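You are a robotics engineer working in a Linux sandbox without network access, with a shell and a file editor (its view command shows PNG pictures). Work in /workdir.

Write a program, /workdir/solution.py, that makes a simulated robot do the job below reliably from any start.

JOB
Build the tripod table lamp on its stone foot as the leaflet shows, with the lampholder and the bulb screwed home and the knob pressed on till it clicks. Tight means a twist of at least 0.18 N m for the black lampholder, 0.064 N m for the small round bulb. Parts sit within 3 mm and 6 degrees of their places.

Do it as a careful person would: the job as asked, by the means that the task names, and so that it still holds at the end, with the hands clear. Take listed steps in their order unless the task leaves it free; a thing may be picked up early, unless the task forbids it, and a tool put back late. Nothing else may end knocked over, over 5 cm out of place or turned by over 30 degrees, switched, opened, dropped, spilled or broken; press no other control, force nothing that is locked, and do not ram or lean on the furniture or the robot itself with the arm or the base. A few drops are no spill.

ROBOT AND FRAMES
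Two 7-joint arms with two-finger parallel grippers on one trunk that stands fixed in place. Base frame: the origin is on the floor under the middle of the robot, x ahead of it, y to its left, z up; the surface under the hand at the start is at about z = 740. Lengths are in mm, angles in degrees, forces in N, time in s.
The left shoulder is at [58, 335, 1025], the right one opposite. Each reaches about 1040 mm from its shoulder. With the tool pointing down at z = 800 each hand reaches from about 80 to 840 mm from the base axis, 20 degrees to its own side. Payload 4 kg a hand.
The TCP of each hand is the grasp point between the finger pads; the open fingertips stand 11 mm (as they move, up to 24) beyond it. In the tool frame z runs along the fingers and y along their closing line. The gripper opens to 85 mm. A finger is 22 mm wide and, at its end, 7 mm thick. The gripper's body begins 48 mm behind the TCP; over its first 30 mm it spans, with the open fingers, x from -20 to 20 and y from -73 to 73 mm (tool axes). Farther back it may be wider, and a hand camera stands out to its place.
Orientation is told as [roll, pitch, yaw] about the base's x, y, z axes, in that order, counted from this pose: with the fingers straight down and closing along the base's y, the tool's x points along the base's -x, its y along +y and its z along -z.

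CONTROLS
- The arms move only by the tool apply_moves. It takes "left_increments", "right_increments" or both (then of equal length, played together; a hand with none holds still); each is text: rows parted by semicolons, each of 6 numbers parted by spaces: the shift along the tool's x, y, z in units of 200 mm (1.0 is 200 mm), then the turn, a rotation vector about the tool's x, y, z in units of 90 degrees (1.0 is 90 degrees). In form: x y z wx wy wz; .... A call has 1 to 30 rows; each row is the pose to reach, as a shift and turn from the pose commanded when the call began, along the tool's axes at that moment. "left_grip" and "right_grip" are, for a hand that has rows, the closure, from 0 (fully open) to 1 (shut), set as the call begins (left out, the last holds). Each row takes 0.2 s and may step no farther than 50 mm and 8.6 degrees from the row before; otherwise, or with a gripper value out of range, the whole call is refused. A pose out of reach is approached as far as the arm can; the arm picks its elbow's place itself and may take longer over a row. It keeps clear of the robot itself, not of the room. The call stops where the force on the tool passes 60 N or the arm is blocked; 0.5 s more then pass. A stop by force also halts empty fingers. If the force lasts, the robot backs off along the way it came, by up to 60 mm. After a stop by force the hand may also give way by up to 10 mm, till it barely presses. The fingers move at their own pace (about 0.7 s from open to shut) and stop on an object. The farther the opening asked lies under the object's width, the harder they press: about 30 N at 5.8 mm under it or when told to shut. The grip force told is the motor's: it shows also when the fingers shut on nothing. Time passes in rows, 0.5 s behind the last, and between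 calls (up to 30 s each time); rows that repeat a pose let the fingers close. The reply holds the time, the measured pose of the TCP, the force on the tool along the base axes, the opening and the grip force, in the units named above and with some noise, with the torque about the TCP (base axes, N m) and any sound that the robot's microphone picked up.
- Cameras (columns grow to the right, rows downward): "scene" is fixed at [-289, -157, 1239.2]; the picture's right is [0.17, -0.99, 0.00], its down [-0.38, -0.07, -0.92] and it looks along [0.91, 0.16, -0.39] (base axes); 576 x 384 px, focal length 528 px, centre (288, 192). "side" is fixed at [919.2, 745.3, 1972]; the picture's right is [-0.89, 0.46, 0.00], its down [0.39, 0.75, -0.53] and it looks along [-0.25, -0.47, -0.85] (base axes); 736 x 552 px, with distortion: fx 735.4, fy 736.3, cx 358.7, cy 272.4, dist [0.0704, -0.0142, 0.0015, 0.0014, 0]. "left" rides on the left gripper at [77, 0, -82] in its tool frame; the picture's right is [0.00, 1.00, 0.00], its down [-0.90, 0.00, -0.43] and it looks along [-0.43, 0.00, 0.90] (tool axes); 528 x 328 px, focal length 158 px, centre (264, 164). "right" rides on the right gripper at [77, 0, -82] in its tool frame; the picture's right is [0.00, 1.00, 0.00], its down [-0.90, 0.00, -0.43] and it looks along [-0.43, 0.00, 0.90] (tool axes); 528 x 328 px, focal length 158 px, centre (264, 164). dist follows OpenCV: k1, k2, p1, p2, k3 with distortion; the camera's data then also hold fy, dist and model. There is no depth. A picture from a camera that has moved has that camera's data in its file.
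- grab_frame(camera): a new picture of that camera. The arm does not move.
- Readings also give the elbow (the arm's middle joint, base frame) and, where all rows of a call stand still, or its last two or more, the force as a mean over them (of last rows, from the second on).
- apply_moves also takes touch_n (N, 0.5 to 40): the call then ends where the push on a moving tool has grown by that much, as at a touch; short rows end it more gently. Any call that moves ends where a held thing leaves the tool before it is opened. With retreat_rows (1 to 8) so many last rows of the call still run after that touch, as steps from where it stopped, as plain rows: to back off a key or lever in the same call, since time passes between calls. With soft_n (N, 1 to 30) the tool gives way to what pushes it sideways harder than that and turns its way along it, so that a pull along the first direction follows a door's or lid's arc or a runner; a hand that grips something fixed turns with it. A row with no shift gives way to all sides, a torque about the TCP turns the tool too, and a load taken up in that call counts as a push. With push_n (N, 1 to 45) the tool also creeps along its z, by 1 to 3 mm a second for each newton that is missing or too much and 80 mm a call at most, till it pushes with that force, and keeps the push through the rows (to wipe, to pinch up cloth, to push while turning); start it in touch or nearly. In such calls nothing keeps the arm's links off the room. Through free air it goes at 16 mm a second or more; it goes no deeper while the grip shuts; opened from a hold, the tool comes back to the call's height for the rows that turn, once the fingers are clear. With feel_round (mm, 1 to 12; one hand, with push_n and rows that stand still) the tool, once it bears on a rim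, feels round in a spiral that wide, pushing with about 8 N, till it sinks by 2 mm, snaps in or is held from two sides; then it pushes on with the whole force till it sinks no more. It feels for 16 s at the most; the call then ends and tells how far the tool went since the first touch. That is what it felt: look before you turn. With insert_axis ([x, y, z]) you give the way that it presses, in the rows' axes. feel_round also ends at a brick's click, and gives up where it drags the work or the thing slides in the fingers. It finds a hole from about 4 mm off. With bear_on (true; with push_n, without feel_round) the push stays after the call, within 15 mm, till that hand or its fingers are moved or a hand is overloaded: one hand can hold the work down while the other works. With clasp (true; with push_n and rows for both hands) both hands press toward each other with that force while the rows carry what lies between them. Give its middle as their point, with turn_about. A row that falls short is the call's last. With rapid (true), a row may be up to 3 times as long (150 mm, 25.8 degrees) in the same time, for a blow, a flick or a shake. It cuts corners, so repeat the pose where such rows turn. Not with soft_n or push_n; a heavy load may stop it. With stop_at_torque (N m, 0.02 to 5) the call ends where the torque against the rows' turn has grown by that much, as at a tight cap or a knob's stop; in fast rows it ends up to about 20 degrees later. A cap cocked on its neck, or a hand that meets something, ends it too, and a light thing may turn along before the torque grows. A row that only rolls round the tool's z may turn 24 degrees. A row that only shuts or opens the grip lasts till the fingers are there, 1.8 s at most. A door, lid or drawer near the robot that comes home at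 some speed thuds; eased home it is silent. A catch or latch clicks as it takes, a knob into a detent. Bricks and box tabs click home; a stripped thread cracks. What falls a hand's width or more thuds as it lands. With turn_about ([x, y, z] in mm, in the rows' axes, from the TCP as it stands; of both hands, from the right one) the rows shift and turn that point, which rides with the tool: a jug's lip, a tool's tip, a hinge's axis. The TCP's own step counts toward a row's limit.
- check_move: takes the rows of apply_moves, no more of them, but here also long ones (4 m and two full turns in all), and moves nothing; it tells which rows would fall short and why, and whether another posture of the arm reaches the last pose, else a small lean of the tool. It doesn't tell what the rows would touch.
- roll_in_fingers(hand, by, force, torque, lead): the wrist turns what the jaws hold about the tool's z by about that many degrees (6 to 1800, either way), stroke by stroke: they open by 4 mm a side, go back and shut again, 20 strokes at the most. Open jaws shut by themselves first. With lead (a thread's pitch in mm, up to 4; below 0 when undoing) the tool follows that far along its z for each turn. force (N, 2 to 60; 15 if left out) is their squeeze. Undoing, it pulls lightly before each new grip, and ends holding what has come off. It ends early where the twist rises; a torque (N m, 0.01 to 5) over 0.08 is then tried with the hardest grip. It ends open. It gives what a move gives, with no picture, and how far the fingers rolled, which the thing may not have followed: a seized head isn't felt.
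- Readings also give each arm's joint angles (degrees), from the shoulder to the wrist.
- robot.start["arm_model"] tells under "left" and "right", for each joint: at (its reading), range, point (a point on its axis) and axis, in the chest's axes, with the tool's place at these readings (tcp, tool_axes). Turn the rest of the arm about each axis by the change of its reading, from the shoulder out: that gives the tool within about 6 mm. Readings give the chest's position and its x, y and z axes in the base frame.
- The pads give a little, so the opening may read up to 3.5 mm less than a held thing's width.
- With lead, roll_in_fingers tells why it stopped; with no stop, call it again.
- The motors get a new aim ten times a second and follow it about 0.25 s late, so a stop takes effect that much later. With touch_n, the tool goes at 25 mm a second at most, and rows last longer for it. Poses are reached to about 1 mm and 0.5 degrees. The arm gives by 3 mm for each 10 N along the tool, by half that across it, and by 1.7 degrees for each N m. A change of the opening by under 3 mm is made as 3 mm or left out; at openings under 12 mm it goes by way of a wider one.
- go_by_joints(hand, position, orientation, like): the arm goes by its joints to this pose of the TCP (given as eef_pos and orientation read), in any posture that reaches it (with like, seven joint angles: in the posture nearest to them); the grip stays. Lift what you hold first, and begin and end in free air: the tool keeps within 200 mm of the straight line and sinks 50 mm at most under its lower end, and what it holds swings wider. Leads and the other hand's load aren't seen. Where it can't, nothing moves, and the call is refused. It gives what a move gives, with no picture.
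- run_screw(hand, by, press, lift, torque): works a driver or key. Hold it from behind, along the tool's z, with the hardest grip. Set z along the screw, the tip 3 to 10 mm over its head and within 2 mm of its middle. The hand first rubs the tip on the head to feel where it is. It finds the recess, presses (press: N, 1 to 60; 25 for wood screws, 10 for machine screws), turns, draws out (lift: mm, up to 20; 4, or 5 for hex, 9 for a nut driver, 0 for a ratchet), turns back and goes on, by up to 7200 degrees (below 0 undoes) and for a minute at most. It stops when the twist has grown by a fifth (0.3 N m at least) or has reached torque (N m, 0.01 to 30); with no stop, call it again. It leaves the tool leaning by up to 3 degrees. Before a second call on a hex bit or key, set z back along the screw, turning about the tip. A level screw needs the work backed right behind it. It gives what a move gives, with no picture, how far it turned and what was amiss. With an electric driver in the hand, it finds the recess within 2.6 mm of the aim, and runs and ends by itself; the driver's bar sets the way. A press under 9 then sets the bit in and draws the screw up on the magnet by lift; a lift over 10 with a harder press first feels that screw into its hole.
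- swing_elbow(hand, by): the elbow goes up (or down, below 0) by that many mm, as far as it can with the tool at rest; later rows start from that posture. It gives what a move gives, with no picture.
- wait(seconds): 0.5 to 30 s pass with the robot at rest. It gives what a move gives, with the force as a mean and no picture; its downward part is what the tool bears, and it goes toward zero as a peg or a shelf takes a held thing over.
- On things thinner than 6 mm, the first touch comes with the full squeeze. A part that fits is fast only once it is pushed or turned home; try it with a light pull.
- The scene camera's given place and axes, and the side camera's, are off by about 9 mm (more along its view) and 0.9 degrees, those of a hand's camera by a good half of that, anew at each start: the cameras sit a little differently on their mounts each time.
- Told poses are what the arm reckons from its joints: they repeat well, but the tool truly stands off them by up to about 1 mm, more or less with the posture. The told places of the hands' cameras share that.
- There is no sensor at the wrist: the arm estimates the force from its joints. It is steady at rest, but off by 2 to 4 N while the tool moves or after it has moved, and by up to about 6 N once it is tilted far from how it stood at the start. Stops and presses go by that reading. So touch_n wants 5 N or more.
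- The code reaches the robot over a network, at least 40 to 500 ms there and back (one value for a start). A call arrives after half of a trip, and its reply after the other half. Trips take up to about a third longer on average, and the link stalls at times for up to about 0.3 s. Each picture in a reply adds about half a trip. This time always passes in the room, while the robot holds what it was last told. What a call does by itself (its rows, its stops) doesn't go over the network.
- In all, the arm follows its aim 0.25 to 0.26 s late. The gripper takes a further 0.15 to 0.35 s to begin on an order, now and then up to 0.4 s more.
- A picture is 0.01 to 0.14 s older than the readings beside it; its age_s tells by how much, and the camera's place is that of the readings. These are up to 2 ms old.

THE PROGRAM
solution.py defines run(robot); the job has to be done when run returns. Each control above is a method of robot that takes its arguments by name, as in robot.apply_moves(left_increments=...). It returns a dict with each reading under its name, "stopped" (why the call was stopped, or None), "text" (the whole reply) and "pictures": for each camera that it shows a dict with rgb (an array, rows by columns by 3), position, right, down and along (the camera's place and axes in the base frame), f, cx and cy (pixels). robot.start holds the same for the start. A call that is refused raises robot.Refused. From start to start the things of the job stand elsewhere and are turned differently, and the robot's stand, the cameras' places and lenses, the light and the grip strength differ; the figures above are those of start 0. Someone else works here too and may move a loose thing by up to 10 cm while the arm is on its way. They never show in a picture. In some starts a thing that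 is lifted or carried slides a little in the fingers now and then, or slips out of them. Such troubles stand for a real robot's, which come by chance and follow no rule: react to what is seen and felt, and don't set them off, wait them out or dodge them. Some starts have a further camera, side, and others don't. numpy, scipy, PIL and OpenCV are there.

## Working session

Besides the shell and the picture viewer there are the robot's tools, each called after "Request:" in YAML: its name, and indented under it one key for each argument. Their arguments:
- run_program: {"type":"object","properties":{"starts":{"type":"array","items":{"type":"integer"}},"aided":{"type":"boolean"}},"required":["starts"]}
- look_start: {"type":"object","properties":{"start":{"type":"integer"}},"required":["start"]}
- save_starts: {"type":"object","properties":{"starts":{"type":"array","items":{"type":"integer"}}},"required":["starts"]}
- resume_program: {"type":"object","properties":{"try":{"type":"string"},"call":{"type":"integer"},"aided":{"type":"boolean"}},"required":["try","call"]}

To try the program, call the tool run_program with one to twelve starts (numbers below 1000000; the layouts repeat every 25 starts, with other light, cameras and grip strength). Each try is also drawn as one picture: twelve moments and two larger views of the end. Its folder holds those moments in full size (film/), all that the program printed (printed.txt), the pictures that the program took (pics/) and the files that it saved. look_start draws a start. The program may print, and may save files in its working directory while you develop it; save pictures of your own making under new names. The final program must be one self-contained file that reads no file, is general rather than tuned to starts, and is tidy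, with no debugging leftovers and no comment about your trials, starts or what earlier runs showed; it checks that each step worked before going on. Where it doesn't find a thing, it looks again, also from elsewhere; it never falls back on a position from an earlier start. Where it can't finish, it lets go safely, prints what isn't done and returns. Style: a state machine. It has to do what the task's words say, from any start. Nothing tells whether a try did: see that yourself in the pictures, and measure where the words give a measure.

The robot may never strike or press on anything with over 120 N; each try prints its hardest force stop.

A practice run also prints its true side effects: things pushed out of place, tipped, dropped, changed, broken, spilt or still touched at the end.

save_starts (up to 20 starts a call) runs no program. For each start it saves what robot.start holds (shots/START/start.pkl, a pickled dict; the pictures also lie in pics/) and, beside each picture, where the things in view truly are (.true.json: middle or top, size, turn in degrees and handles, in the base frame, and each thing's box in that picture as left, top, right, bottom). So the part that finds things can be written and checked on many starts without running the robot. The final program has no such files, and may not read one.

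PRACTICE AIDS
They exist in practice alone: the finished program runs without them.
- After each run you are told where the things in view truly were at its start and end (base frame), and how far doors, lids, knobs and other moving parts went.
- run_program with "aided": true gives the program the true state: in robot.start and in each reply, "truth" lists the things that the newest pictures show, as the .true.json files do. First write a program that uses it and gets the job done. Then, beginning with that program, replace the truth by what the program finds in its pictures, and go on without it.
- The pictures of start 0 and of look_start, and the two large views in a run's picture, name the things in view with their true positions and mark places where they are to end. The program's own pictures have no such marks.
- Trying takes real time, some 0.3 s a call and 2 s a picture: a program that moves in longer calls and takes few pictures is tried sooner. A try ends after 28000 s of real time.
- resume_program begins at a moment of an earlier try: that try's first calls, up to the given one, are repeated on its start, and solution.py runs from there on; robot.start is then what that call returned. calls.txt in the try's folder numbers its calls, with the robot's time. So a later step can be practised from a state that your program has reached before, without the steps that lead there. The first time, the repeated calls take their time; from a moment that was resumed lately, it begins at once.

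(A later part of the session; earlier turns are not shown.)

View /workdir/runs/044_start286/film.png

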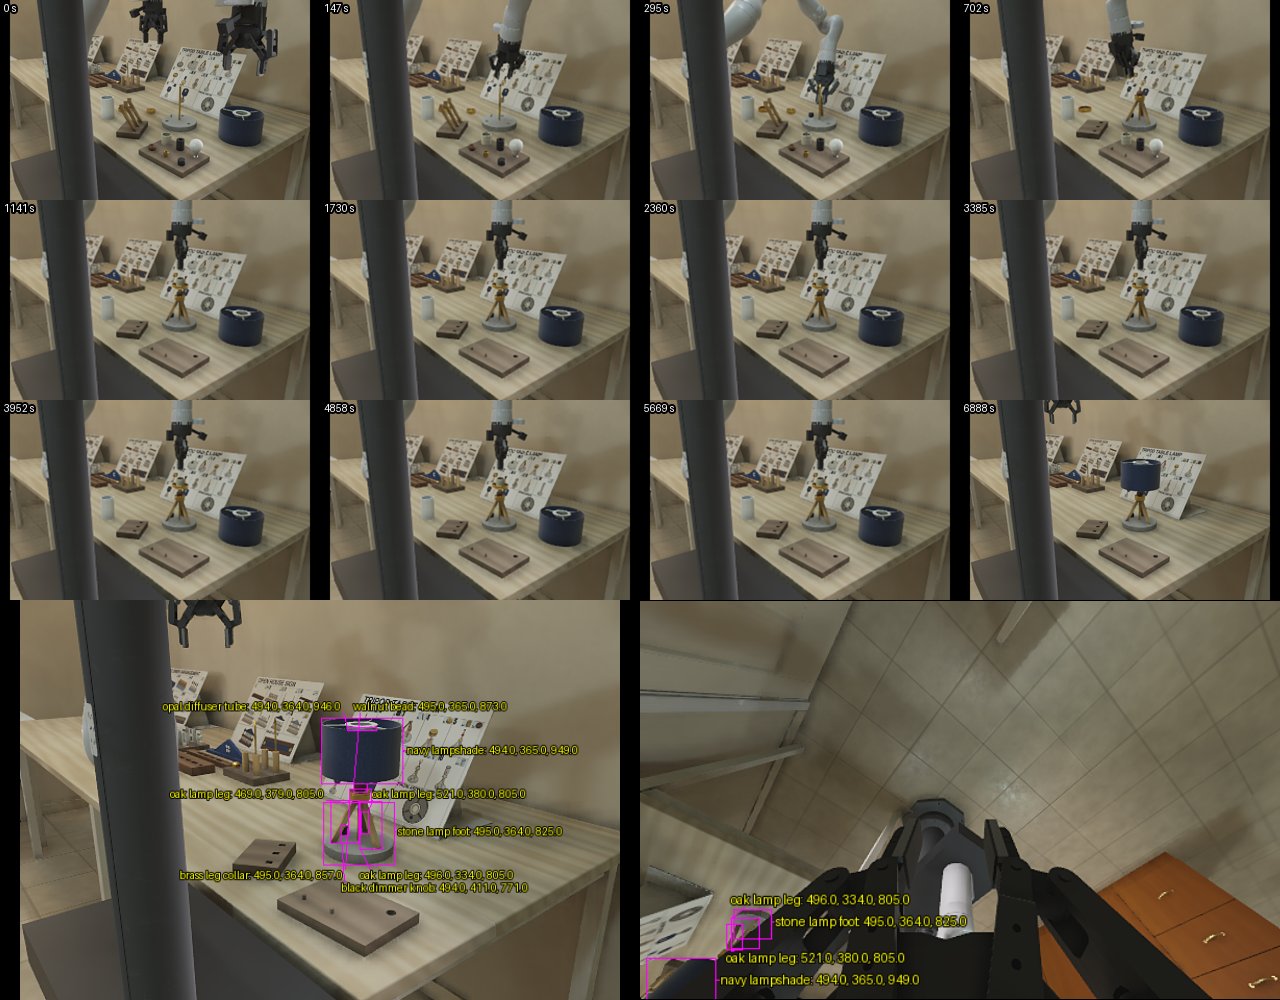

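View /workdir/runs/044_start287/film.png

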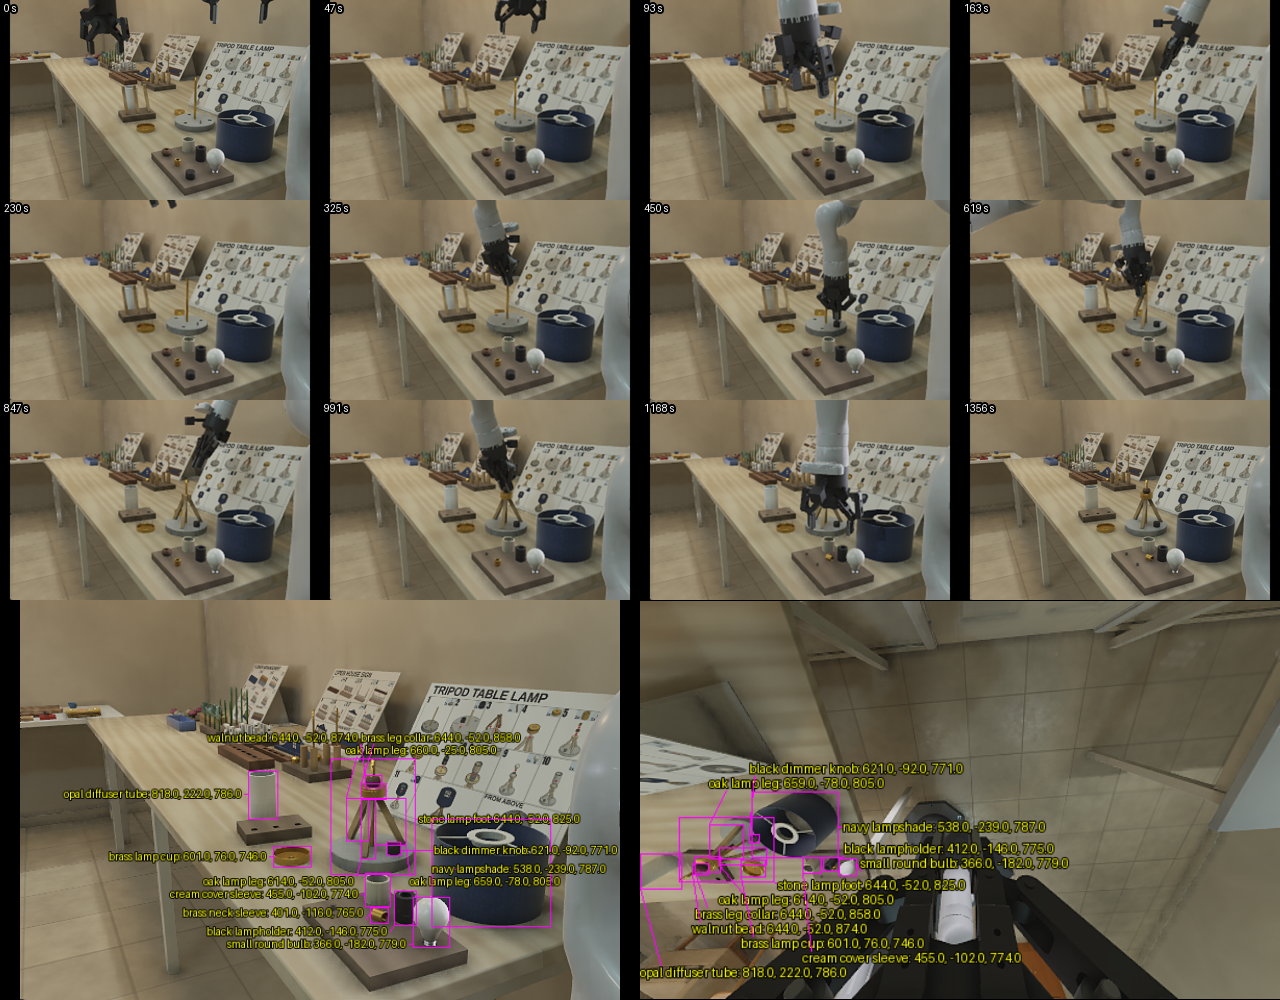

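```bash
cd /workdir; ls runs/044_start286/pics | grep png | tr '\n' ' '; echo; ls runs/044_start287/pics | grep png | tr '\n' ' '; echo; grep -n roll_in runs/044_start286/calls.txt; cat g5.py
```

```text
000_left.png 000_right.png 000_scene.png 000_side.png 011_left.png 015_left.png 020_left.png 023_left.png 027_left.png 037_left.png 045_left.png 053_left.png 058_left.png 062_left.png 070_left.png 076_left.png 084_left.png 089_left.png 094_left.png 112_left.png 116_left.png 121_left.png 128_left.png 133_left.png 139_left.png 148_left.png 161_left.png 165_left.png 170_left.png 177_left.png 182_left.png 187_left.png 201_left.png 206_left.png 210_left.png 218_left.png 222_left.png 228_left.png 241_left.png 247_left.png 252_left.png 260_left.png 264_left.png 267_left.png 2795_left.png 2803_left.png 2806_left.png 280_left.png 2810_left.png 2814_left.png 2817_left.png 2823_left.png 2826_left.png 2829_left.png 2835_left.png 2841_left.png 2846_left.png 2851_left.png 2857_left.png 2862_left.png 2868_left.png 2875_left.png 2890_left.png 2896_left.png 289_right.png 2902_left.png 2908_left.png 2914_left.png 2919_left.png 292_right.png 2930_left.png 2937_left.png 2951_left.png 2957_left.png 295_right.png 2963_left.png 2969_left.png 2975_left.png 2980_left.png 2986_left.png 2993_left.png 3008_left.png 3014_left.png 3019_left.png 301_right.png 3025_left.png 3031_left.png 3036_left.png 3041_left.png 3048_left.png 3052_left.png 3055_left.png 3063_left.png 3070_left.png 3077_left.png 307_right.png 3084_left.png 3092_left.png 3106_left.png 3111_left.png 3115_left.png 3122_left.png 3126_left.png 3129_left.png 3137_left.png 3144_left.png 314_right.png 3151_left.png 3161_left.png 3168_left.png 3171_left.png 3178_left.png 3182_left.png 3185_left.png 318_right.png 3195_left.png 323_right.png 329_right.png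 336_right.png 340_right.png 343_right.png 356_right.png 366_left.png 371_left.png 378_left.png 383_left.png 386_left.png 399_left.png 404_left.png 410_left.png 417_left.png 421_left.png 425_left.png 428_left.png 441_left.png 447_left.png 453_left.png 460_left.png 465_left.png 468_left.png 489_left.png 494_left.png 501_left.png 508_left.png 512_left.png 515_left.png 523_left.png 530_left.png 541_left.png 546_left.png 551_left.png 558_left.png 562_left.png 565_left.png 
000_left.png 000_right.png 000_scene.png 000_side.png 011_left.png 020_right.png 024_right.png 028_right.png 038_right.png 047_right.png 055_right.png 060_right.png 064_right.png 070_right.png 075_right.png 091_right.png 097_right.png 107_left.png 110_left.png 114_left.png 120_left.png 127_left.png 134_left.png 138_left.png 143_left.png 147_left.png 162_left.png 168_left.png 177_right.png 183_right.png 190_right.png 195_right.png 199_right.png 208_right.png 224_right.png 233_left.png 237_left.png 244_left.png 249_left.png 254_left.png 263_left.png 275_left.png 280_left.png 284_left.png 291_left.png 296_left.png 302_left.png 310_left.png 318_left.png 325_left.png 332_left.png 340_left.png 352_left.png 361_right.png 365_right.png 373_right.png 377_right.png 382_right.png 391_right.png 401_left.png 403_right.png 411_right.png 416_right.png 429_right.png 438_left.png 443_left.png 451_left.png 455_left.png 458_left.png 470_left.png 474_left.png 481_left.png 488_left.png 492_left.png 495_left.png 509_left.png 513_left.png 518_left.png 525_left.png 533_left.png 537_left.png 540_left.png 546_left.png 552_left.png 559_left.png 565_left.png 571_left.png 583_left.png 589_left.png 595_left.png 601_left.png 608_left.png 619_left.png 625_left.png 632_left.png 638_left.png 644_left.png 
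433:433 900.7 s roll_in_fingers
434:434 961.2 s roll_in_fingers
435:435 989.9 s roll_in_fingers
520:520 1141.0 s roll_in_fingers
521:521 1143.2 s roll_in_fingers
522:522 1145.4 s roll_in_fingers
523:523 1147.6 s roll_in_fingers
524:524 1149.8 s roll_in_fingers
525:525 1152.0 s roll_in_fingers
526:526 1154.2 s roll_in_fingers
527:527 1156.3 s roll_in_fingers
528:528 1158.5 s roll_in_fingers
529:529 1160.7 s roll_in_fingers
530:530 1162.9 s roll_in_fingers
531:531 1165.1 s roll_in_fingers
532:532 1167.3 s roll_in_fingers
533:533 1169.5 s roll_in_fingers
534:534 1171.7 s roll_in_fingers
535:535 1173.8 s roll_in_fingers
536:536 1176.0 s roll_in_fingers
537:537 1178.2 s roll_in_fingers
538:538 1180.4 s roll_in_fingers
539:539 1182.6 s roll_in_fingers
540:540 1184.8 s roll_in_fingers
541:541 1187.0 s roll_in_fingers
542:542 1189.1 s roll_in_fingers
543:543 1191.3 s roll_in_fingers
544:544 1193.5 s roll_in_fingers
545:545 1195.7 s roll_in_fingers
546:546 1197.9 s roll_in_fingers
547:547 1200.1 s roll_in_fingers
548:548 1202.3 s roll_in_fingers
549:549 1204.5 s roll_in_fingers
550:550 1206.7 s roll_in_fingers
551:551 1208.9 s roll_in_fingers
552:552 1211.1 s roll_in_fingers
553:553 1213.2 s roll_in_fingers
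554:554 1215.4 s roll_in_fingers
555:555 1217.6 s roll_in_fingers
556:556 1219.8 s roll_in_fingers
557:557 1222.0 s roll_in_fingers
558:558 1224.2 s roll_in_fingers
559:559 1226.4 s roll_in_fingers
560:560 1228.5 s roll_in_fingers
561:561 1230.7 s roll_in_fingers
562:562 1232.9 s roll_in_fingers
563:563 1235.1 s roll_in_fingers
564:564 1237.3 s roll_in_fingers
565:565 1239.5 s roll_in_fingers
566:566 1241.7 s roll_in_fingers
567:567 1243.9 s roll_in_fingers
568:568 1246.1 s roll_in_fingers
569:569 1248.2 s roll_in_fingers
570:570 1250.5 s roll_in_fingers
571:571 1252.6 s roll_in_fingers
572:572 1254.8 s roll_in_fingers
573:573 1257.0 s roll_in_fingers
574:574 1259.2 s roll_in_fingers
575:575 1261.4 s roll_in_fingers
576:576 1263.6 s roll_in_fingers
577:577 1265.8 s roll_in_fingers
578:578 1268.0 s roll_in_fingers
579:579 1270.1 s roll_in_fingers
580:580 1272.3 s roll_in_fingers
581:581 1274.5 s roll_in_fingers
582:582 1276.7 s roll_in_fingers
583:583 1278.9 s roll_in_fingers
584:584 1281.1 s roll_in_fingers
585:585 1283.3 s roll_in_fingers
586:586 1285.5 s roll_in_fingers
587:587 1287.7 s roll_in_fingers
588:588 1289.8 s roll_in_fingers
589:589 1292.0 s roll_in_fingers
590:590 1294.2 s roll_in_fingers
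591:591 1296.4 s roll_in_fingers
592:592 1298.6 s roll_in_fingers
593:593 1300.8 s roll_in_fingers
594:594 1303.0 s roll_in_fingers
595:595 1305.2 s roll_in_fingers
596:596 1307.3 s roll_in_fingers
597:597 1309.5 s roll_in_fingers
598:598 1311.7 s roll_in_fingers
599:599 1313.9 s roll_in_fingers
600:600 1316.1 s roll_in_fingers
601:601 1318.3 s roll_in_fingers
602:602 1320.5 s roll_in_fingers
603:603 1322.7 s roll_in_fingers
604:604 1324.8 s roll_in_fingers
605:605 1327.0 s roll_in_fingers
606:606 1329.2 s roll_in_fingers
607:607 1331.4 s roll_in_fingers
608:608 1333.6 s roll_in_fingers
609:609 1335.8 s roll_in_fingers
610:610 1338.0 s roll_in_fingers
611:611 1340.2 s roll_in_fingers
612:612 1342.3 s roll_in_fingers
613:613 1344.5 s roll_in_fingers
614:614 1346.7 s roll_in_fingers
615:615 1348.9 s roll_in_fingers
616:616 1351.1 s roll_in_fingers
617:617 1353.3 s roll_in_fingers
618:618 1355.5 s roll_in_fingers
619:619 1357.7 s roll_in_fingers
620:620 1359.8 s roll_in_fingers
621:621 1362.0 s roll_in_fingers
622:622 1364.2 s roll_in_fingers
623:623 1366.4 s roll_in_fingers
624:624 1368.6 s roll_in_fingers
625:625 1370.8 s roll_in_fingers
626:626 1373.0 s roll_in_fingers
627:627 1375.2 s roll_in_fingers
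628:628 1377.3 s roll_in_fingers
629:629 1379.5 s roll_in_fingers
630:630 1381.7 s roll_in_fingers
631:631 1383.9 s roll_in_fingers
632:632 1386.1 s roll_in_fingers
633:633 1388.3 s roll_in_fingers
634:634 1390.7 s roll_in_fingers
635:635 1392.8 s roll_in_fingers
636:636 1395.0 s roll_in_fingers
637:637 1397.2 s roll_in_fingers
638:638 1399.4 s roll_in_fingers
639:639 1401.6 s roll_in_fingers
640:640 1403.8 s roll_in_fingers
641:641 1406.0 s roll_in_fingers
642:642 1408.1 s roll_in_fingers
643:643 1410.3 s roll_in_fingers
644:644 1412.5 s roll_in_fingers
645:645 1414.7 s roll_in_fingers
646:646 1416.9 s roll_in_fingers
647:647 1419.1 s roll_in_fingers
648:648 1421.2 s roll_in_fingers
649:649 1423.4 s roll_in_fingers
650:650 1425.6 s roll_in_fingers
651:651 1427.8 s roll_in_fingers
652:652 1430.0 s roll_in_fingers
653:653 1432.2 s roll_in_fingers
654:654 1434.4 s roll_in_fingers
655:655 1436.6 s roll_in_fingers
656:656 1438.8 s roll_in_fingers
657:657 1440.9 s roll_in_fingers
658:658 1443.1 s roll_in_fingers
659:659 1445.3 s roll_in_fingers
660:660 1447.5 s roll_in_fingers
661:661 1449.7 s roll_in_fingers
662:662 1451.9 s roll_in_fingers
663:663 1454.0 s roll_in_fingers
664:664 1456.2 s roll_in_fingers
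665:665 1458.4 s roll_in_fingers
666:666 1460.6 s roll_in_fingers
667:667 1462.8 s roll_in_fingers
668:668 1465.0 s roll_in_fingers
669:669 1467.2 s roll_in_fingers
670:670 1469.3 s roll_in_fingers
671:671 1471.5 s roll_in_fingers
672:672 1473.7 s roll_in_fingers
673:673 1475.9 s roll_in_fingers
674:674 1478.1 s roll_in_fingers
675:675 1480.3 s roll_in_fingers
676:676 1482.5 s roll_in_fingers
677:677 1484.7 s roll_in_fingers
678:678 1486.8 s roll_in_fingers
679:679 1489.0 s roll_in_fingers
680:680 1491.2 s roll_in_fingers
681:681 1493.4 s roll_in_fingers
682:682 1495.6 s roll_in_fingers
683:683 1497.8 s roll_in_fingers
684:684 1500.0 s roll_in_fingers
685:685 1502.2 s roll_in_fingers
686:686 1504.3 s roll_in_fingers
687:687 1506.5 s roll_in_fingers
688:688 1508.7 s roll_in_fingers
689:689 1510.9 s roll_in_fingers
690:690 1513.1 s roll_in_fingers
691:691 1515.3 s roll_in_fingers
692:692 1517.5 s roll_in_fingers
693:693 1519.6 s roll_in_fingers
694:694 1521.8 s roll_in_fingers
695:695 1524.0 s roll_in_fingers
696:696 1526.2 s roll_in_fingers
697:697 1528.4 s roll_in_fingers
698:698 1530.6 s roll_in_fingers
699:699 1532.8 s roll_in_fingers
700:700 1535.0 s roll_in_fingers
701:701 1537.2 s roll_in_fingers
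702:702 1539.3 s roll_in_fingers
703:703 1541.5 s roll_in_fingers
704:704 1543.7 s roll_in_fingers
705:705 1545.9 s roll_in_fingers
706:706 1548.1 s roll_in_fingers
707:707 1550.3 s roll_in_fingers
708:708 1552.5 s roll_in_fingers
709:709 1554.6 s roll_in_fingers
710:710 1556.8 s roll_in_fingers
711:711 1559.0 s roll_in_fingers
712:712 1561.2 s roll_in_fingers
713:713 1563.4 s roll_in_fingers
714:714 1565.6 s roll_in_fingers
715:715 1567.8 s roll_in_fingers
716:716 1570.0 s roll_in_fingers
717:717 1572.1 s roll_in_fingers
718:718 1574.3 s roll_in_fingers
719:719 1576.5 s roll_in_fingers
720:720 1578.7 s roll_in_fingers
721:721 1580.9 s roll_in_fingers
722:722 1583.1 s roll_in_fingers
723:723 1585.3 s roll_in_fingers
724:724 1587.4 s roll_in_fingers
725:725 1589.6 s roll_in_fingers
726:726 1591.8 s roll_in_fingers
727:727 1594.0 s roll_in_fingers
728:728 1596.2 s roll_in_fingers
729:729 1598.4 s roll_in_fingers
730:730 1600.6 s roll_in_fingers
731:731 1602.8 s roll_in_fingers
732:732 1604.9 s roll_in_fingers
733:733 1607.1 s roll_in_fingers
734:734 1609.3 s roll_in_fingers
735:735 1611.5 s roll_in_fingers
736:736 1613.7 s roll_in_fingers
737:737 1615.9 s roll_in_fingers
738:738 1618.1 s roll_in_fingers
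739:739 1620.3 s roll_in_fingers
740:740 1622.5 s roll_in_fingers
741:741 1624.7 s roll_in_fingers
742:742 1626.8 s roll_in_fingers
743:743 1629.0 s roll_in_fingers
744:744 1631.2 s roll_in_fingers
745:745 1633.4 s roll_in_fingers
746:746 1635.6 s roll_in_fingers
747:747 1637.8 s roll_in_fingers
748:748 1640.0 s roll_in_fingers
749:749 1642.2 s roll_in_fingers
750:750 1644.3 s roll_in_fingers
751:751 1646.5 s roll_in_fingers
752:752 1648.7 s roll_in_fingers
753:753 1650.9 s roll_in_fingers
754:754 1653.1 s roll_in_fingers
755:755 1655.3 s roll_in_fingers
756:756 1657.5 s roll_in_fingers
757:757 1659.7 s roll_in_fingers
758:758 1662.0 s roll_in_fingers
759:759 1664.2 s roll_in_fingers
760:760 1666.4 s roll_in_fingers
761:761 1668.6 s roll_in_fingers
762:762 1670.8 s roll_in_fingers
763:763 1673.0 s roll_in_fingers
764:764 1675.2 s roll_in_fingers
765:765 1677.3 s roll_in_fingers
766:766 1679.5 s roll_in_fingers
767:767 1681.7 s roll_in_fingers
768:768 1683.9 s roll_in_fingers
769:769 1686.1 s roll_in_fingers
770:770 1688.3 s roll_in_fingers
771:771 1690.5 s roll_in_fingers
772:772 1692.7 s roll_in_fingers
773:773 1694.9 s roll_in_fingers
774:774 1697.1 s roll_in_fingers
775:775 1699.2 s roll_in_fingers
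776:776 1701.4 s roll_in_fingers
777:777 1703.6 s roll_in_fingers
778:778 1705.8 s roll_in_fingers
779:779 1708.0 s roll_in_fingers
780:780 1710.2 s roll_in_fingers
781:781 1712.4 s roll_in_fingers
782:782 1714.6 s roll_in_fingers
783:783 1716.7 s roll_in_fingers
784:784 1718.9 s roll_in_fingers
785:785 1721.1 s roll_in_fingers
786:786 1723.3 s roll_in_fingers
787:787 1725.5 s roll_in_fingers
788:788 1727.7 s roll_in_fingers
789:789 1729.9 s roll_in_fingers
790:790 1732.0 s roll_in_fingers
791:791 1734.2 s roll_in_fingers
792:792 1736.4 s roll_in_fingers
793:793 1738.6 s roll_in_fingers
794:794 1740.8 s roll_in_fingers
795:795 1743.0 s roll_in_fingers
796:796 1745.2 s roll_in_fingers
797:797 1747.3 s roll_in_fingers
798:798 1749.5 s roll_in_fingers
799:799 1751.7 s roll_in_fingers
800:800 1753.9 s roll_in_fingers
801:801 1756.1 s roll_in_fingers
802:802 1758.3 s roll_in_fingers
803:803 1760.5 s roll_in_fingers
804:804 1762.7 s roll_in_fingers
805:805 1764.8 s roll_in_fingers
806:806 1767.0 s roll_in_fingers
807:807 1769.2 s roll_in_fingers
808:808 1771.4 s roll_in_fingers
809:809 1773.6 s roll_in_fingers
810:810 1775.8 s roll_in_fingers
811:811 1778.0 s roll_in_fingers
812:812 1780.1 s roll_in_fingers
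813:813 1782.3 s roll_in_fingers
814:814 1784.5 s roll_in_fingers
815:815 1786.7 s roll_in_fingers
816:816 1788.9 s roll_in_fingers
817:817 1791.1 s roll_in_fingers
818:818 1793.3 s roll_in_fingers
819:819 1795.4 s roll_in_fingers
820:820 1797.6 s roll_in_fingers
821:821 1799.8 s roll_in_fingers
822:822 1802.0 s roll_in_fingers
823:823 1804.2 s roll_in_fingers
824:824 1806.4 s roll_in_fingers
825:825 1808.6 s roll_in_fingers
826:826 1810.8 s roll_in_fingers
827:827 1813.0 s roll_in_fingers
828:828 1815.2 s roll_in_fingers
829:829 1817.3 s roll_in_fingers
830:830 1819.5 s roll_in_fingers
831:831 1821.7 s roll_in_fingers
832:832 1823.9 s roll_in_fingers
833:833 1826.1 s roll_in_fingers
834:834 1828.3 s roll_in_fingers
835:835 1830.5 s roll_in_fingers
836:836 1832.7 s roll_in_fingers
837:837 1834.9 s roll_in_fingers
838:838 1837.0 s roll_in_fingers
839:839 1839.2 s roll_in_fingers
840:840 1841.4 s roll_in_fingers
841:841 1843.6 s roll_in_fingers
842:842 1845.8 s roll_in_fingers
843:843 1848.0 s roll_in_fingers
844:844 1850.2 s roll_in_fingers
845:845 1852.4 s roll_in_fingers
846:846 1854.5 s roll_in_fingers
847:847 1856.7 s roll_in_fingers
848:848 1858.9 s roll_in_fingers
849:849 1861.1 s roll_in_fingers
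850:850 1863.3 s roll_in_fingers
851:851 1865.5 s roll_in_fingers
852:852 1867.7 s roll_in_fingers
853:853 1869.8 s roll_in_fingers
854:854 1872.0 s roll_in_fingers
855:855 1874.2 s roll_in_fingers
856:856 1876.4 s roll_in_fingers
857:857 1878.6 s roll_in_fingers
858:858 1880.8 s roll_in_fingers
859:859 1883.0 s roll_in_fingers
860:860 1885.2 s roll_in_fingers
861:861 1887.4 s roll_in_fingers
862:862 1889.6 s roll_in_fingers
863:863 1891.8 s roll_in_fingers
864:864 1894.0 s roll_in_fingers
865:865 1896.1 s roll_in_fingers
866:866 1898.3 s roll_in_fingers
867:867 1900.5 s roll_in_fingers
868:868 1902.7 s roll_in_fingers
869:869 1904.9 s roll_in_fingers
< truncated lines 356-1771 >
2286:2286 5004.6 s roll_in_fingers
2287:2287 5006.8 s roll_in_fingers
2288:2288 5009.0 s roll_in_fingers
2289:2289 5011.1 s roll_in_fingers
2290:2290 5013.3 s roll_in_fingers
2291:2291 5015.5 s roll_in_fingers
2292:2292 5017.7 s roll_in_fingers
2293:2293 5019.9 s roll_in_fingers
2294:2294 5022.1 s roll_in_fingers
2295:2295 5024.3 s roll_in_fingers
2296:2296 5026.5 s roll_in_fingers
2297:2297 5028.6 s roll_in_fingers
2298:2298 5030.8 s roll_in_fingers
2299:2299 5033.0 s roll_in_fingers
2300:2300 5035.2 s roll_in_fingers
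2301:2301 5037.4 s roll_in_fingers
2302:2302 5039.6 s roll_in_fingers
2303:2303 5041.8 s roll_in_fingers
2304:2304 5044.0 s roll_in_fingers
2305:2305 5046.2 s roll_in_fingers
2306:2306 5048.4 s roll_in_fingers
2307:2307 5050.5 s roll_in_fingers
2308:2308 5052.7 s roll_in_fingers
2309:2309 5054.9 s roll_in_fingers
2310:2310 5057.1 s roll_in_fingers
2311:2311 5059.3 s roll_in_fingers
2312:2312 5061.5 s roll_in_fingers
2313:2313 5063.6 s roll_in_fingers
2314:2314 5065.8 s roll_in_fingers
2315:2315 5068.0 s roll_in_fingers
2316:2316 5070.2 s roll_in_fingers
2317:2317 5072.4 s roll_in_fingers
2318:2318 5074.6 s roll_in_fingers
2319:2319 5076.8 s roll_in_fingers
2320:2320 5078.9 s roll_in_fingers
2321:2321 5081.1 s roll_in_fingers
2322:2322 5083.3 s roll_in_fingers
2323:2323 5085.5 s roll_in_fingers
2324:2324 5087.7 s roll_in_fingers
2325:2325 5089.9 s roll_in_fingers
2326:2326 5092.1 s roll_in_fingers
2327:2327 5094.2 s roll_in_fingers
2328:2328 5096.4 s roll_in_fingers
2329:2329 5098.6 s roll_in_fingers
2330:2330 5100.8 s roll_in_fingers
2331:2331 5103.0 s roll_in_fingers
2332:2332 5105.2 s roll_in_fingers
2333:2333 5107.4 s roll_in_fingers
2334:2334 5109.6 s roll_in_fingers
2335:2335 5111.7 s roll_in_fingers
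2336:2336 5113.9 s roll_in_fingers
2337:2337 5116.1 s roll_in_fingers
2338:2338 5118.3 s roll_in_fingers
2339:2339 5120.5 s roll_in_fingers
2340:2340 5122.7 s roll_in_fingers
2341:2341 5124.9 s roll_in_fingers
2342:2342 5127.0 s roll_in_fingers
2343:2343 5129.2 s roll_in_fingers
2344:2344 5131.4 s roll_in_fingers
2345:2345 5133.6 s roll_in_fingers
2346:2346 5135.8 s roll_in_fingers
2347:2347 5138.0 s roll_in_fingers
2348:2348 5140.2 s roll_in_fingers
2349:2349 5142.4 s roll_in_fingers
2350:2350 5144.6 s roll_in_fingers
2351:2351 5146.7 s roll_in_fingers
2352:2352 5148.9 s roll_in_fingers
2353:2353 5151.1 s roll_in_fingers
2354:2354 5153.3 s roll_in_fingers
2355:2355 5155.5 s roll_in_fingers
2356:2356 5157.7 s roll_in_fingers
2357:2357 5159.9 s roll_in_fingers
2358:2358 5162.1 s roll_in_fingers
2359:2359 5164.2 s roll_in_fingers
2360:2360 5166.4 s roll_in_fingers
2361:2361 5168.6 s roll_in_fingers
2362:2362 5170.8 s roll_in_fingers
2363:2363 5173.0 s roll_in_fingers
2364:2364 5175.2 s roll_in_fingers
2365:2365 5177.4 s roll_in_fingers
2366:2366 5179.5 s roll_in_fingers
2367:2367 5181.7 s roll_in_fingers
2368:2368 5183.9 s roll_in_fingers
2369:2369 5186.1 s roll_in_fingers
2370:2370 5188.3 s roll_in_fingers
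2371:2371 5190.5 s roll_in_fingers
2372:2372 5192.7 s roll_in_fingers
2373:2373 5194.9 s roll_in_fingers
2374:2374 5197.0 s roll_in_fingers
2375:2375 5199.2 s roll_in_fingers
2376:2376 5201.4 s roll_in_fingers
2377:2377 5203.6 s roll_in_fingers
2378:2378 5205.8 s roll_in_fingers
2379:2379 5208.0 s roll_in_fingers
2380:2380 5210.2 s roll_in_fingers
2381:2381 5212.4 s roll_in_fingers
2382:2382 5214.5 s roll_in_fingers
2383:2383 5216.7 s roll_in_fingers
2384:2384 5218.9 s roll_in_fingers
2385:2385 5221.1 s roll_in_fingers
2386:2386 5223.3 s roll_in_fingers
2387:2387 5225.5 s roll_in_fingers
2388:2388 5227.7 s roll_in_fingers
2389:2389 5229.8 s roll_in_fingers
2390:2390 5232.0 s roll_in_fingers
2391:2391 5234.2 s roll_in_fingers
2392:2392 5236.4 s roll_in_fingers
2393:2393 5238.6 s roll_in_fingers
2394:2394 5240.8 s roll_in_fingers
2395:2395 5243.0 s roll_in_fingers
2396:2396 5245.1 s roll_in_fingers
2397:2397 5247.3 s roll_in_fingers
2398:2398 5249.5 s roll_in_fingers
2399:2399 5251.7 s roll_in_fingers
2400:2400 5253.9 s roll_in_fingers
2401:2401 5256.1 s roll_in_fingers
2402:2402 5258.3 s roll_in_fingers
2403:2403 5260.4 s roll_in_fingers
2404:2404 5262.6 s roll_in_fingers
2405:2405 5264.8 s roll_in_fingers
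2406:2406 5267.0 s roll_in_fingers
2407:2407 5269.2 s roll_in_fingers
2408:2408 5271.4 s roll_in_fingers
2409:2409 5273.6 s roll_in_fingers
2410:2410 5275.8 s roll_in_fingers
2411:2411 5278.0 s roll_in_fingers
2412:2412 5280.1 s roll_in_fingers
2413:2413 5282.3 s roll_in_fingers
2414:2414 5284.5 s roll_in_fingers
2415:2415 5286.7 s roll_in_fingers
2416:2416 5288.9 s roll_in_fingers
2417:2417 5291.1 s roll_in_fingers
2418:2418 5293.3 s roll_in_fingers
2419:2419 5295.5 s roll_in_fingers
2420:2420 5297.6 s roll_in_fingers
2421:2421 5299.8 s roll_in_fingers
2422:2422 5302.0 s roll_in_fingers
2423:2423 5304.2 s roll_in_fingers
2424:2424 5306.4 s roll_in_fingers
2425:2425 5308.6 s roll_in_fingers
2426:2426 5310.8 s roll_in_fingers
2427:2427 5312.9 s roll_in_fingers
2428:2428 5315.1 s roll_in_fingers
2429:2429 5317.3 s roll_in_fingers
2430:2430 5319.5 s roll_in_fingers
2431:2431 5321.7 s roll_in_fingers
2432:2432 5323.9 s roll_in_fingers
2433:2433 5326.1 s roll_in_fingers
2434:2434 5328.3 s roll_in_fingers
2435:2435 5330.4 s roll_in_fingers
2436:2436 5332.6 s roll_in_fingers
2437:2437 5334.8 s roll_in_fingers
2438:2438 5337.0 s roll_in_fingers
2439:2439 5339.2 s roll_in_fingers
2440:2440 5341.4 s roll_in_fingers
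2441:2441 5343.6 s roll_in_fingers
2442:2442 5345.8 s roll_in_fingers
2443:2443 5347.9 s roll_in_fingers
2444:2444 5350.1 s roll_in_fingers
2445:2445 5352.3 s roll_in_fingers
2446:2446 5354.5 s roll_in_fingers
2447:2447 5356.7 s roll_in_fingers
2448:2448 5358.9 s roll_in_fingers
2449:2449 5361.1 s roll_in_fingers
2450:2450 5363.2 s roll_in_fingers
2451:2451 5365.4 s roll_in_fingers
2452:2452 5367.6 s roll_in_fingers
2453:2453 5369.8 s roll_in_fingers
2454:2454 5372.0 s roll_in_fingers
2455:2455 5374.2 s roll_in_fingers
2456:2456 5376.4 s roll_in_fingers
2457:2457 5378.6 s roll_in_fingers
2458:2458 5380.7 s roll_in_fingers
2459:2459 5382.9 s roll_in_fingers
2460:2460 5385.1 s roll_in_fingers
2461:2461 5387.3 s roll_in_fingers
2462:2462 5389.5 s roll_in_fingers
2463:2463 5391.7 s roll_in_fingers
2464:2464 5393.9 s roll_in_fingers
2465:2465 5396.1 s roll_in_fingers
2466:2466 5398.2 s roll_in_fingers
2467:2467 5400.4 s roll_in_fingers
2468:2468 5402.6 s roll_in_fingers
2469:2469 5404.8 s roll_in_fingers
2470:2470 5407.0 s roll_in_fingers
2471:2471 5409.2 s roll_in_fingers
2472:2472 5411.4 s roll_in_fingers
2473:2473 5413.6 s roll_in_fingers
2474:2474 5415.7 s roll_in_fingers
2475:2475 5417.9 s roll_in_fingers
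2476:2476 5420.1 s roll_in_fingers
2477:2477 5422.3 s roll_in_fingers
2478:2478 5424.5 s roll_in_fingers
2479:2479 5426.7 s roll_in_fingers
2480:2480 5428.8 s roll_in_fingers
2481:2481 5431.0 s roll_in_fingers
2482:2482 5433.2 s roll_in_fingers
2483:2483 5435.4 s roll_in_fingers
2484:2484 5437.6 s roll_in_fingers
2485:2485 5439.8 s roll_in_fingers
2486:2486 5441.9 s roll_in_fingers
2487:2487 5444.1 s roll_in_fingers
2488:2488 5446.3 s roll_in_fingers
2489:2489 5448.5 s roll_in_fingers
2490:2490 5450.7 s roll_in_fingers
2491:2491 5452.9 s roll_in_fingers
2492:2492 5455.1 s roll_in_fingers
2493:2493 5457.3 s roll_in_fingers
2494:2494 5459.4 s roll_in_fingers
2495:2495 5461.6 s roll_in_fingers
2496:2496 5463.8 s roll_in_fingers
2497:2497 5466.0 s roll_in_fingers
2498:2498 5468.2 s roll_in_fingers
2499:2499 5470.4 s roll_in_fingers
2500:2500 5472.6 s roll_in_fingers
2501:2501 5474.8 s roll_in_fingers
2502:2502 5477.0 s roll_in_fingers
2503:2503 5479.1 s roll_in_fingers
2504:2504 5481.3 s roll_in_fingers
2505:2505 5483.5 s roll_in_fingers
2506:2506 5485.7 s roll_in_fingers
2507:2507 5487.9 s roll_in_fingers
2508:2508 5490.1 s roll_in_fingers
2509:2509 5492.3 s roll_in_fingers
2510:2510 5494.5 s roll_in_fingers
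2511:2511 5496.6 s roll_in_fingers
2512:2512 5498.8 s roll_in_fingers
2513:2513 5501.0 s roll_in_fingers
2514:2514 5503.2 s roll_in_fingers
2515:2515 5505.4 s roll_in_fingers
2516:2516 5507.6 s roll_in_fingers
2517:2517 5509.8 s roll_in_fingers
2518:2518 5512.0 s roll_in_fingers
2519:2519 5514.1 s roll_in_fingers
2520:2520 5516.4 s roll_in_fingers
2521:2521 5518.5 s roll_in_fingers
2522:2522 5520.7 s roll_in_fingers
2523:2523 5522.9 s roll_in_fingers
2524:2524 5525.1 s roll_in_fingers
2525:2525 5527.3 s roll_in_fingers
2526:2526 5529.5 s roll_in_fingers
2527:2527 5531.7 s roll_in_fingers
2528:2528 5533.9 s roll_in_fingers
2529:2529 5536.0 s roll_in_fingers
2530:2530 5538.2 s roll_in_fingers
2531:2531 5540.4 s roll_in_fingers
2532:2532 5542.6 s roll_in_fingers
2533:2533 5544.8 s roll_in_fingers
2534:2534 5547.0 s roll_in_fingers
2535:2535 5549.2 s roll_in_fingers
2536:2536 5551.4 s roll_in_fingers
2537:2537 5553.5 s roll_in_fingers
2538:2538 5555.7 s roll_in_fingers
2539:2539 5557.9 s roll_in_fingers
2540:2540 5560.1 s roll_in_fingers
2541:2541 5562.3 s roll_in_fingers
2542:2542 5564.5 s roll_in_fingers
2543:2543 5566.7 s roll_in_fingers
2544:2544 5568.9 s roll_in_fingers
2545:2545 5571.0 s roll_in_fingers
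2546:2546 5573.2 s roll_in_fingers
2547:2547 5575.4 s roll_in_fingers
2548:2548 5577.6 s roll_in_fingers
2549:2549 5579.8 s roll_in_fingers
2550:2550 5582.0 s roll_in_fingers
2551:2551 5584.1 s roll_in_fingers
2552:2552 5586.3 s roll_in_fingers
2553:2553 5588.5 s roll_in_fingers
2554:2554 5590.7 s roll_in_fingers
2555:2555 5592.9 s roll_in_fingers
2556:2556 5595.1 s roll_in_fingers
2557:2557 5597.2 s roll_in_fingers
2558:2558 5599.4 s roll_in_fingers
2559:2559 5601.6 s roll_in_fingers
2560:2560 5603.8 s roll_in_fingers
2561:2561 5606.0 s roll_in_fingers
2562:2562 5608.2 s roll_in_fingers
2563:2563 5610.4 s roll_in_fingers
2564:2564 5612.6 s roll_in_fingers
2565:2565 5614.7 s roll_in_fingers
2566:2566 5616.9 s roll_in_fingers
2567:2567 5619.1 s roll_in_fingers
2568:2568 5621.3 s roll_in_fingers
2569:2569 5623.5 s roll_in_fingers
2570:2570 5625.7 s roll_in_fingers
2571:2571 5627.9 s roll_in_fingers
2572:2572 5630.1 s roll_in_fingers
2573:2573 5632.2 s roll_in_fingers
2574:2574 5634.4 s roll_in_fingers
2575:2575 5636.6 s roll_in_fingers
2576:2576 5638.8 s roll_in_fingers
2577:2577 5641.0 s roll_in_fingers
2578:2578 5643.2 s roll_in_fingers
2579:2579 5645.3 s roll_in_fingers
2580:2580 5647.5 s roll_in_fingers
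2581:2581 5649.7 s roll_in_fingers
2582:2582 5651.9 s roll_in_fingers
2583:2583 5654.1 s roll_in_fingers
2584:2584 5656.3 s roll_in_fingers
2585:2585 5658.4 s roll_in_fingers
2586:2586 5660.6 s roll_in_fingers
2587:2587 5662.8 s roll_in_fingers
2588:2588 5665.0 s roll_in_fingers
2589:2589 5667.2 s roll_in_fingers
2590:2590 5669.4 s roll_in_fingers
2591:2591 5671.6 s roll_in_fingers
2592:2592 5673.8 s roll_in_fingers
2593:2593 5676.0 s roll_in_fingers
2594:2594 5678.1 s roll_in_fingers
2595:2595 5680.3 s roll_in_fingers
2596:2596 5682.5 s roll_in_fingers
2597:2597 5684.7 s roll_in_fingers
2598:2598 5686.9 s roll_in_fingers
2599:2599 5689.1 s roll_in_fingers
2600:2600 5691.3 s roll_in_fingers
2601:2601 5693.4 s roll_in_fingers
2602:2602 5695.6 s roll_in_fingers
2603:2603 5697.8 s roll_in_fingers
2604:2604 5700.0 s roll_in_fingers
2605:2605 5702.2 s roll_in_fingers
2606:2606 5704.4 s roll_in_fingers
2607:2607 5706.6 s roll_in_fingers
2608:2608 5708.8 s roll_in_fingers
2609:2609 5710.9 s roll_in_fingers
2610:2610 5713.1 s roll_in_fingers
2611:2611 5715.3 s roll_in_fingers
2612:2612 5717.5 s roll_in_fingers
2613:2613 5719.7 s roll_in_fingers
2614:2614 5721.9 s roll_in_fingers
2615:2615 5724.1 s roll_in_fingers
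2616:2616 5726.3 s roll_in_fingers
2617:2617 5728.4 s roll_in_fingers
2618:2618 5730.6 s roll_in_fingers
2619:2619 5732.8 s roll_in_fingers
2620:2620 5735.0 s roll_in_fingers
2621:2621 5737.2 s roll_in_fingers
2622:2622 5739.4 s roll_in_fingers
2623:2623 5741.6 s roll_in_fingers
2624:2624 5743.7 s roll_in_fingers
2625:2625 5745.9 s roll_in_fingers
2626:2626 5748.1 s roll_in_fingers
2627:2627 5750.3 s roll_in_fingers
2628:2628 5752.5 s roll_in_fingers
2629:2629 5754.7 s roll_in_fingers
2630:2630 5756.9 s roll_in_fingers
2631:2631 5759.1 s roll_in_fingers
2632:2632 5761.2 s roll_in_fingers
2633:2633 5763.4 s roll_in_fingers
2634:2634 5765.6 s roll_in_fingers
2635:2635 5767.8 s roll_in_fingers
2636:2636 5770.0 s roll_in_fingers
2637:2637 5772.1 s roll_in_fingers
2638:2638 5774.3 s roll_in_fingers
2639:2639 5776.5 s roll_in_fingers
2640:2640 5778.7 s roll_in_fingers
2641:2641 5780.9 s roll_in_fingers
2642:2642 5783.1 s roll_in_fingers
2643:2643 5785.3 s roll_in_fingers
2644:2644 5787.5 s roll_in_fingers
2645:2645 5789.7 s roll_in_fingers
2646:2646 5791.9 s roll_in_fingers
2647:2647 5794.0 s roll_in_fingers
2648:2648 5796.2 s roll_in_fingers
2649:2649 5798.4 s roll_in_fingers
2650:2650 5800.6 s roll_in_fingers
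2651:2651 5802.8 s roll_in_fingers
2652:2652 5805.0 s roll_in_fingers
2653:2653 5807.2 s roll_in_fingers
2654:2654 5809.4 s roll_in_fingers
2655:2655 5811.6 s roll_in_fingers
2656:2656 5813.7 s roll_in_fingers
2657:2657 5815.9 s roll_in_fingers
2658:2658 5818.1 s roll_in_fingers
2659:2659 5820.3 s roll_in_fingers
2660:2660 5822.5 s roll_in_fingers
2661:2661 5824.7 s roll_in_fingers
2662:2662 5826.9 s roll_in_fingers
2663:2663 5829.0 s roll_in_fingers
2664:2664 5831.2 s roll_in_fingers
2665:2665 5833.4 s roll_in_fingers
2666:2666 5835.6 s roll_in_fingers
2667:2667 5837.8 s roll_in_fingers
2668:2668 5840.0 s roll_in_fingers
2669:2669 5842.1 s roll_in_fingers
2670:2670 5844.3 s roll_in_fingers
2671:2671 5846.5 s roll_in_fingers
2672:2672 5848.7 s roll_in_fingers
2673:2673 5850.9 s roll_in_fingers
2674:2674 5853.1 s roll_in_fingers
2675:2675 5855.3 s roll_in_fingers
2676:2676 5857.5 s roll_in_fingers
2677:2677 5859.6 s roll_in_fingers
2678:2678 5861.9 s roll_in_fingers
2679:2679 5864.0 s roll_in_fingers
2680:2680 5866.2 s roll_in_fingers
2681:2681 5868.4 s roll_in_fingers
2682:2682 5870.6 s roll_in_fingers
2683:2683 5872.8 s roll_in_fingers
2684:2684 5875.0 s roll_in_fingers
2685:2685 5877.2 s roll_in_fingers
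2686:2686 5879.4 s roll_in_fingers
2687:2687 5881.5 s roll_in_fingers
2688:2688 5883.7 s roll_in_fingers
2689:2689 5885.9 s roll_in_fingers
2690:2690 5888.1 s roll_in_fingers
2691:2691 5890.3 s roll_in_fingers
2692:2692 5892.5 s roll_in_fingers
2693:2693 5894.6 s roll_in_fingers
2694:2694 5896.8 s roll_in_fingers
2695:2695 5899.0 s roll_in_fingers
2696:2696 5901.2 s roll_in_fingers
2697:2697 5903.4 s roll_in_fingers
2698:2698 5905.6 s roll_in_fingers
2699:2699 5907.8 s roll_in_fingers
2700:2700 5909.9 s roll_in_fingers
2701:2701 5912.1 s roll_in_fingers
2702:2702 5914.3 s roll_in_fingers
3014:3014 6684.6 s roll_in_fingers
3015:3015 6727.0 s roll_in_fingers
from dev import *
W=loadk(sys.argv[1]); idx=eval(sys.argv[2]); 
box=eval(sys.argv[3]) if len(sys.argv)>3 else (164,110,364,310)
sc=float(sys.argv[4]) if len(sys.argv)>4 else 2.3
mont([W[i].rgb[box[1]:box[3],box[0]:box[2]] for i in idx],int(1900/((box[2]-box[0])*sc)),sc,labels=['%d %s'%(i,W[i].tag) for i in idx])
```

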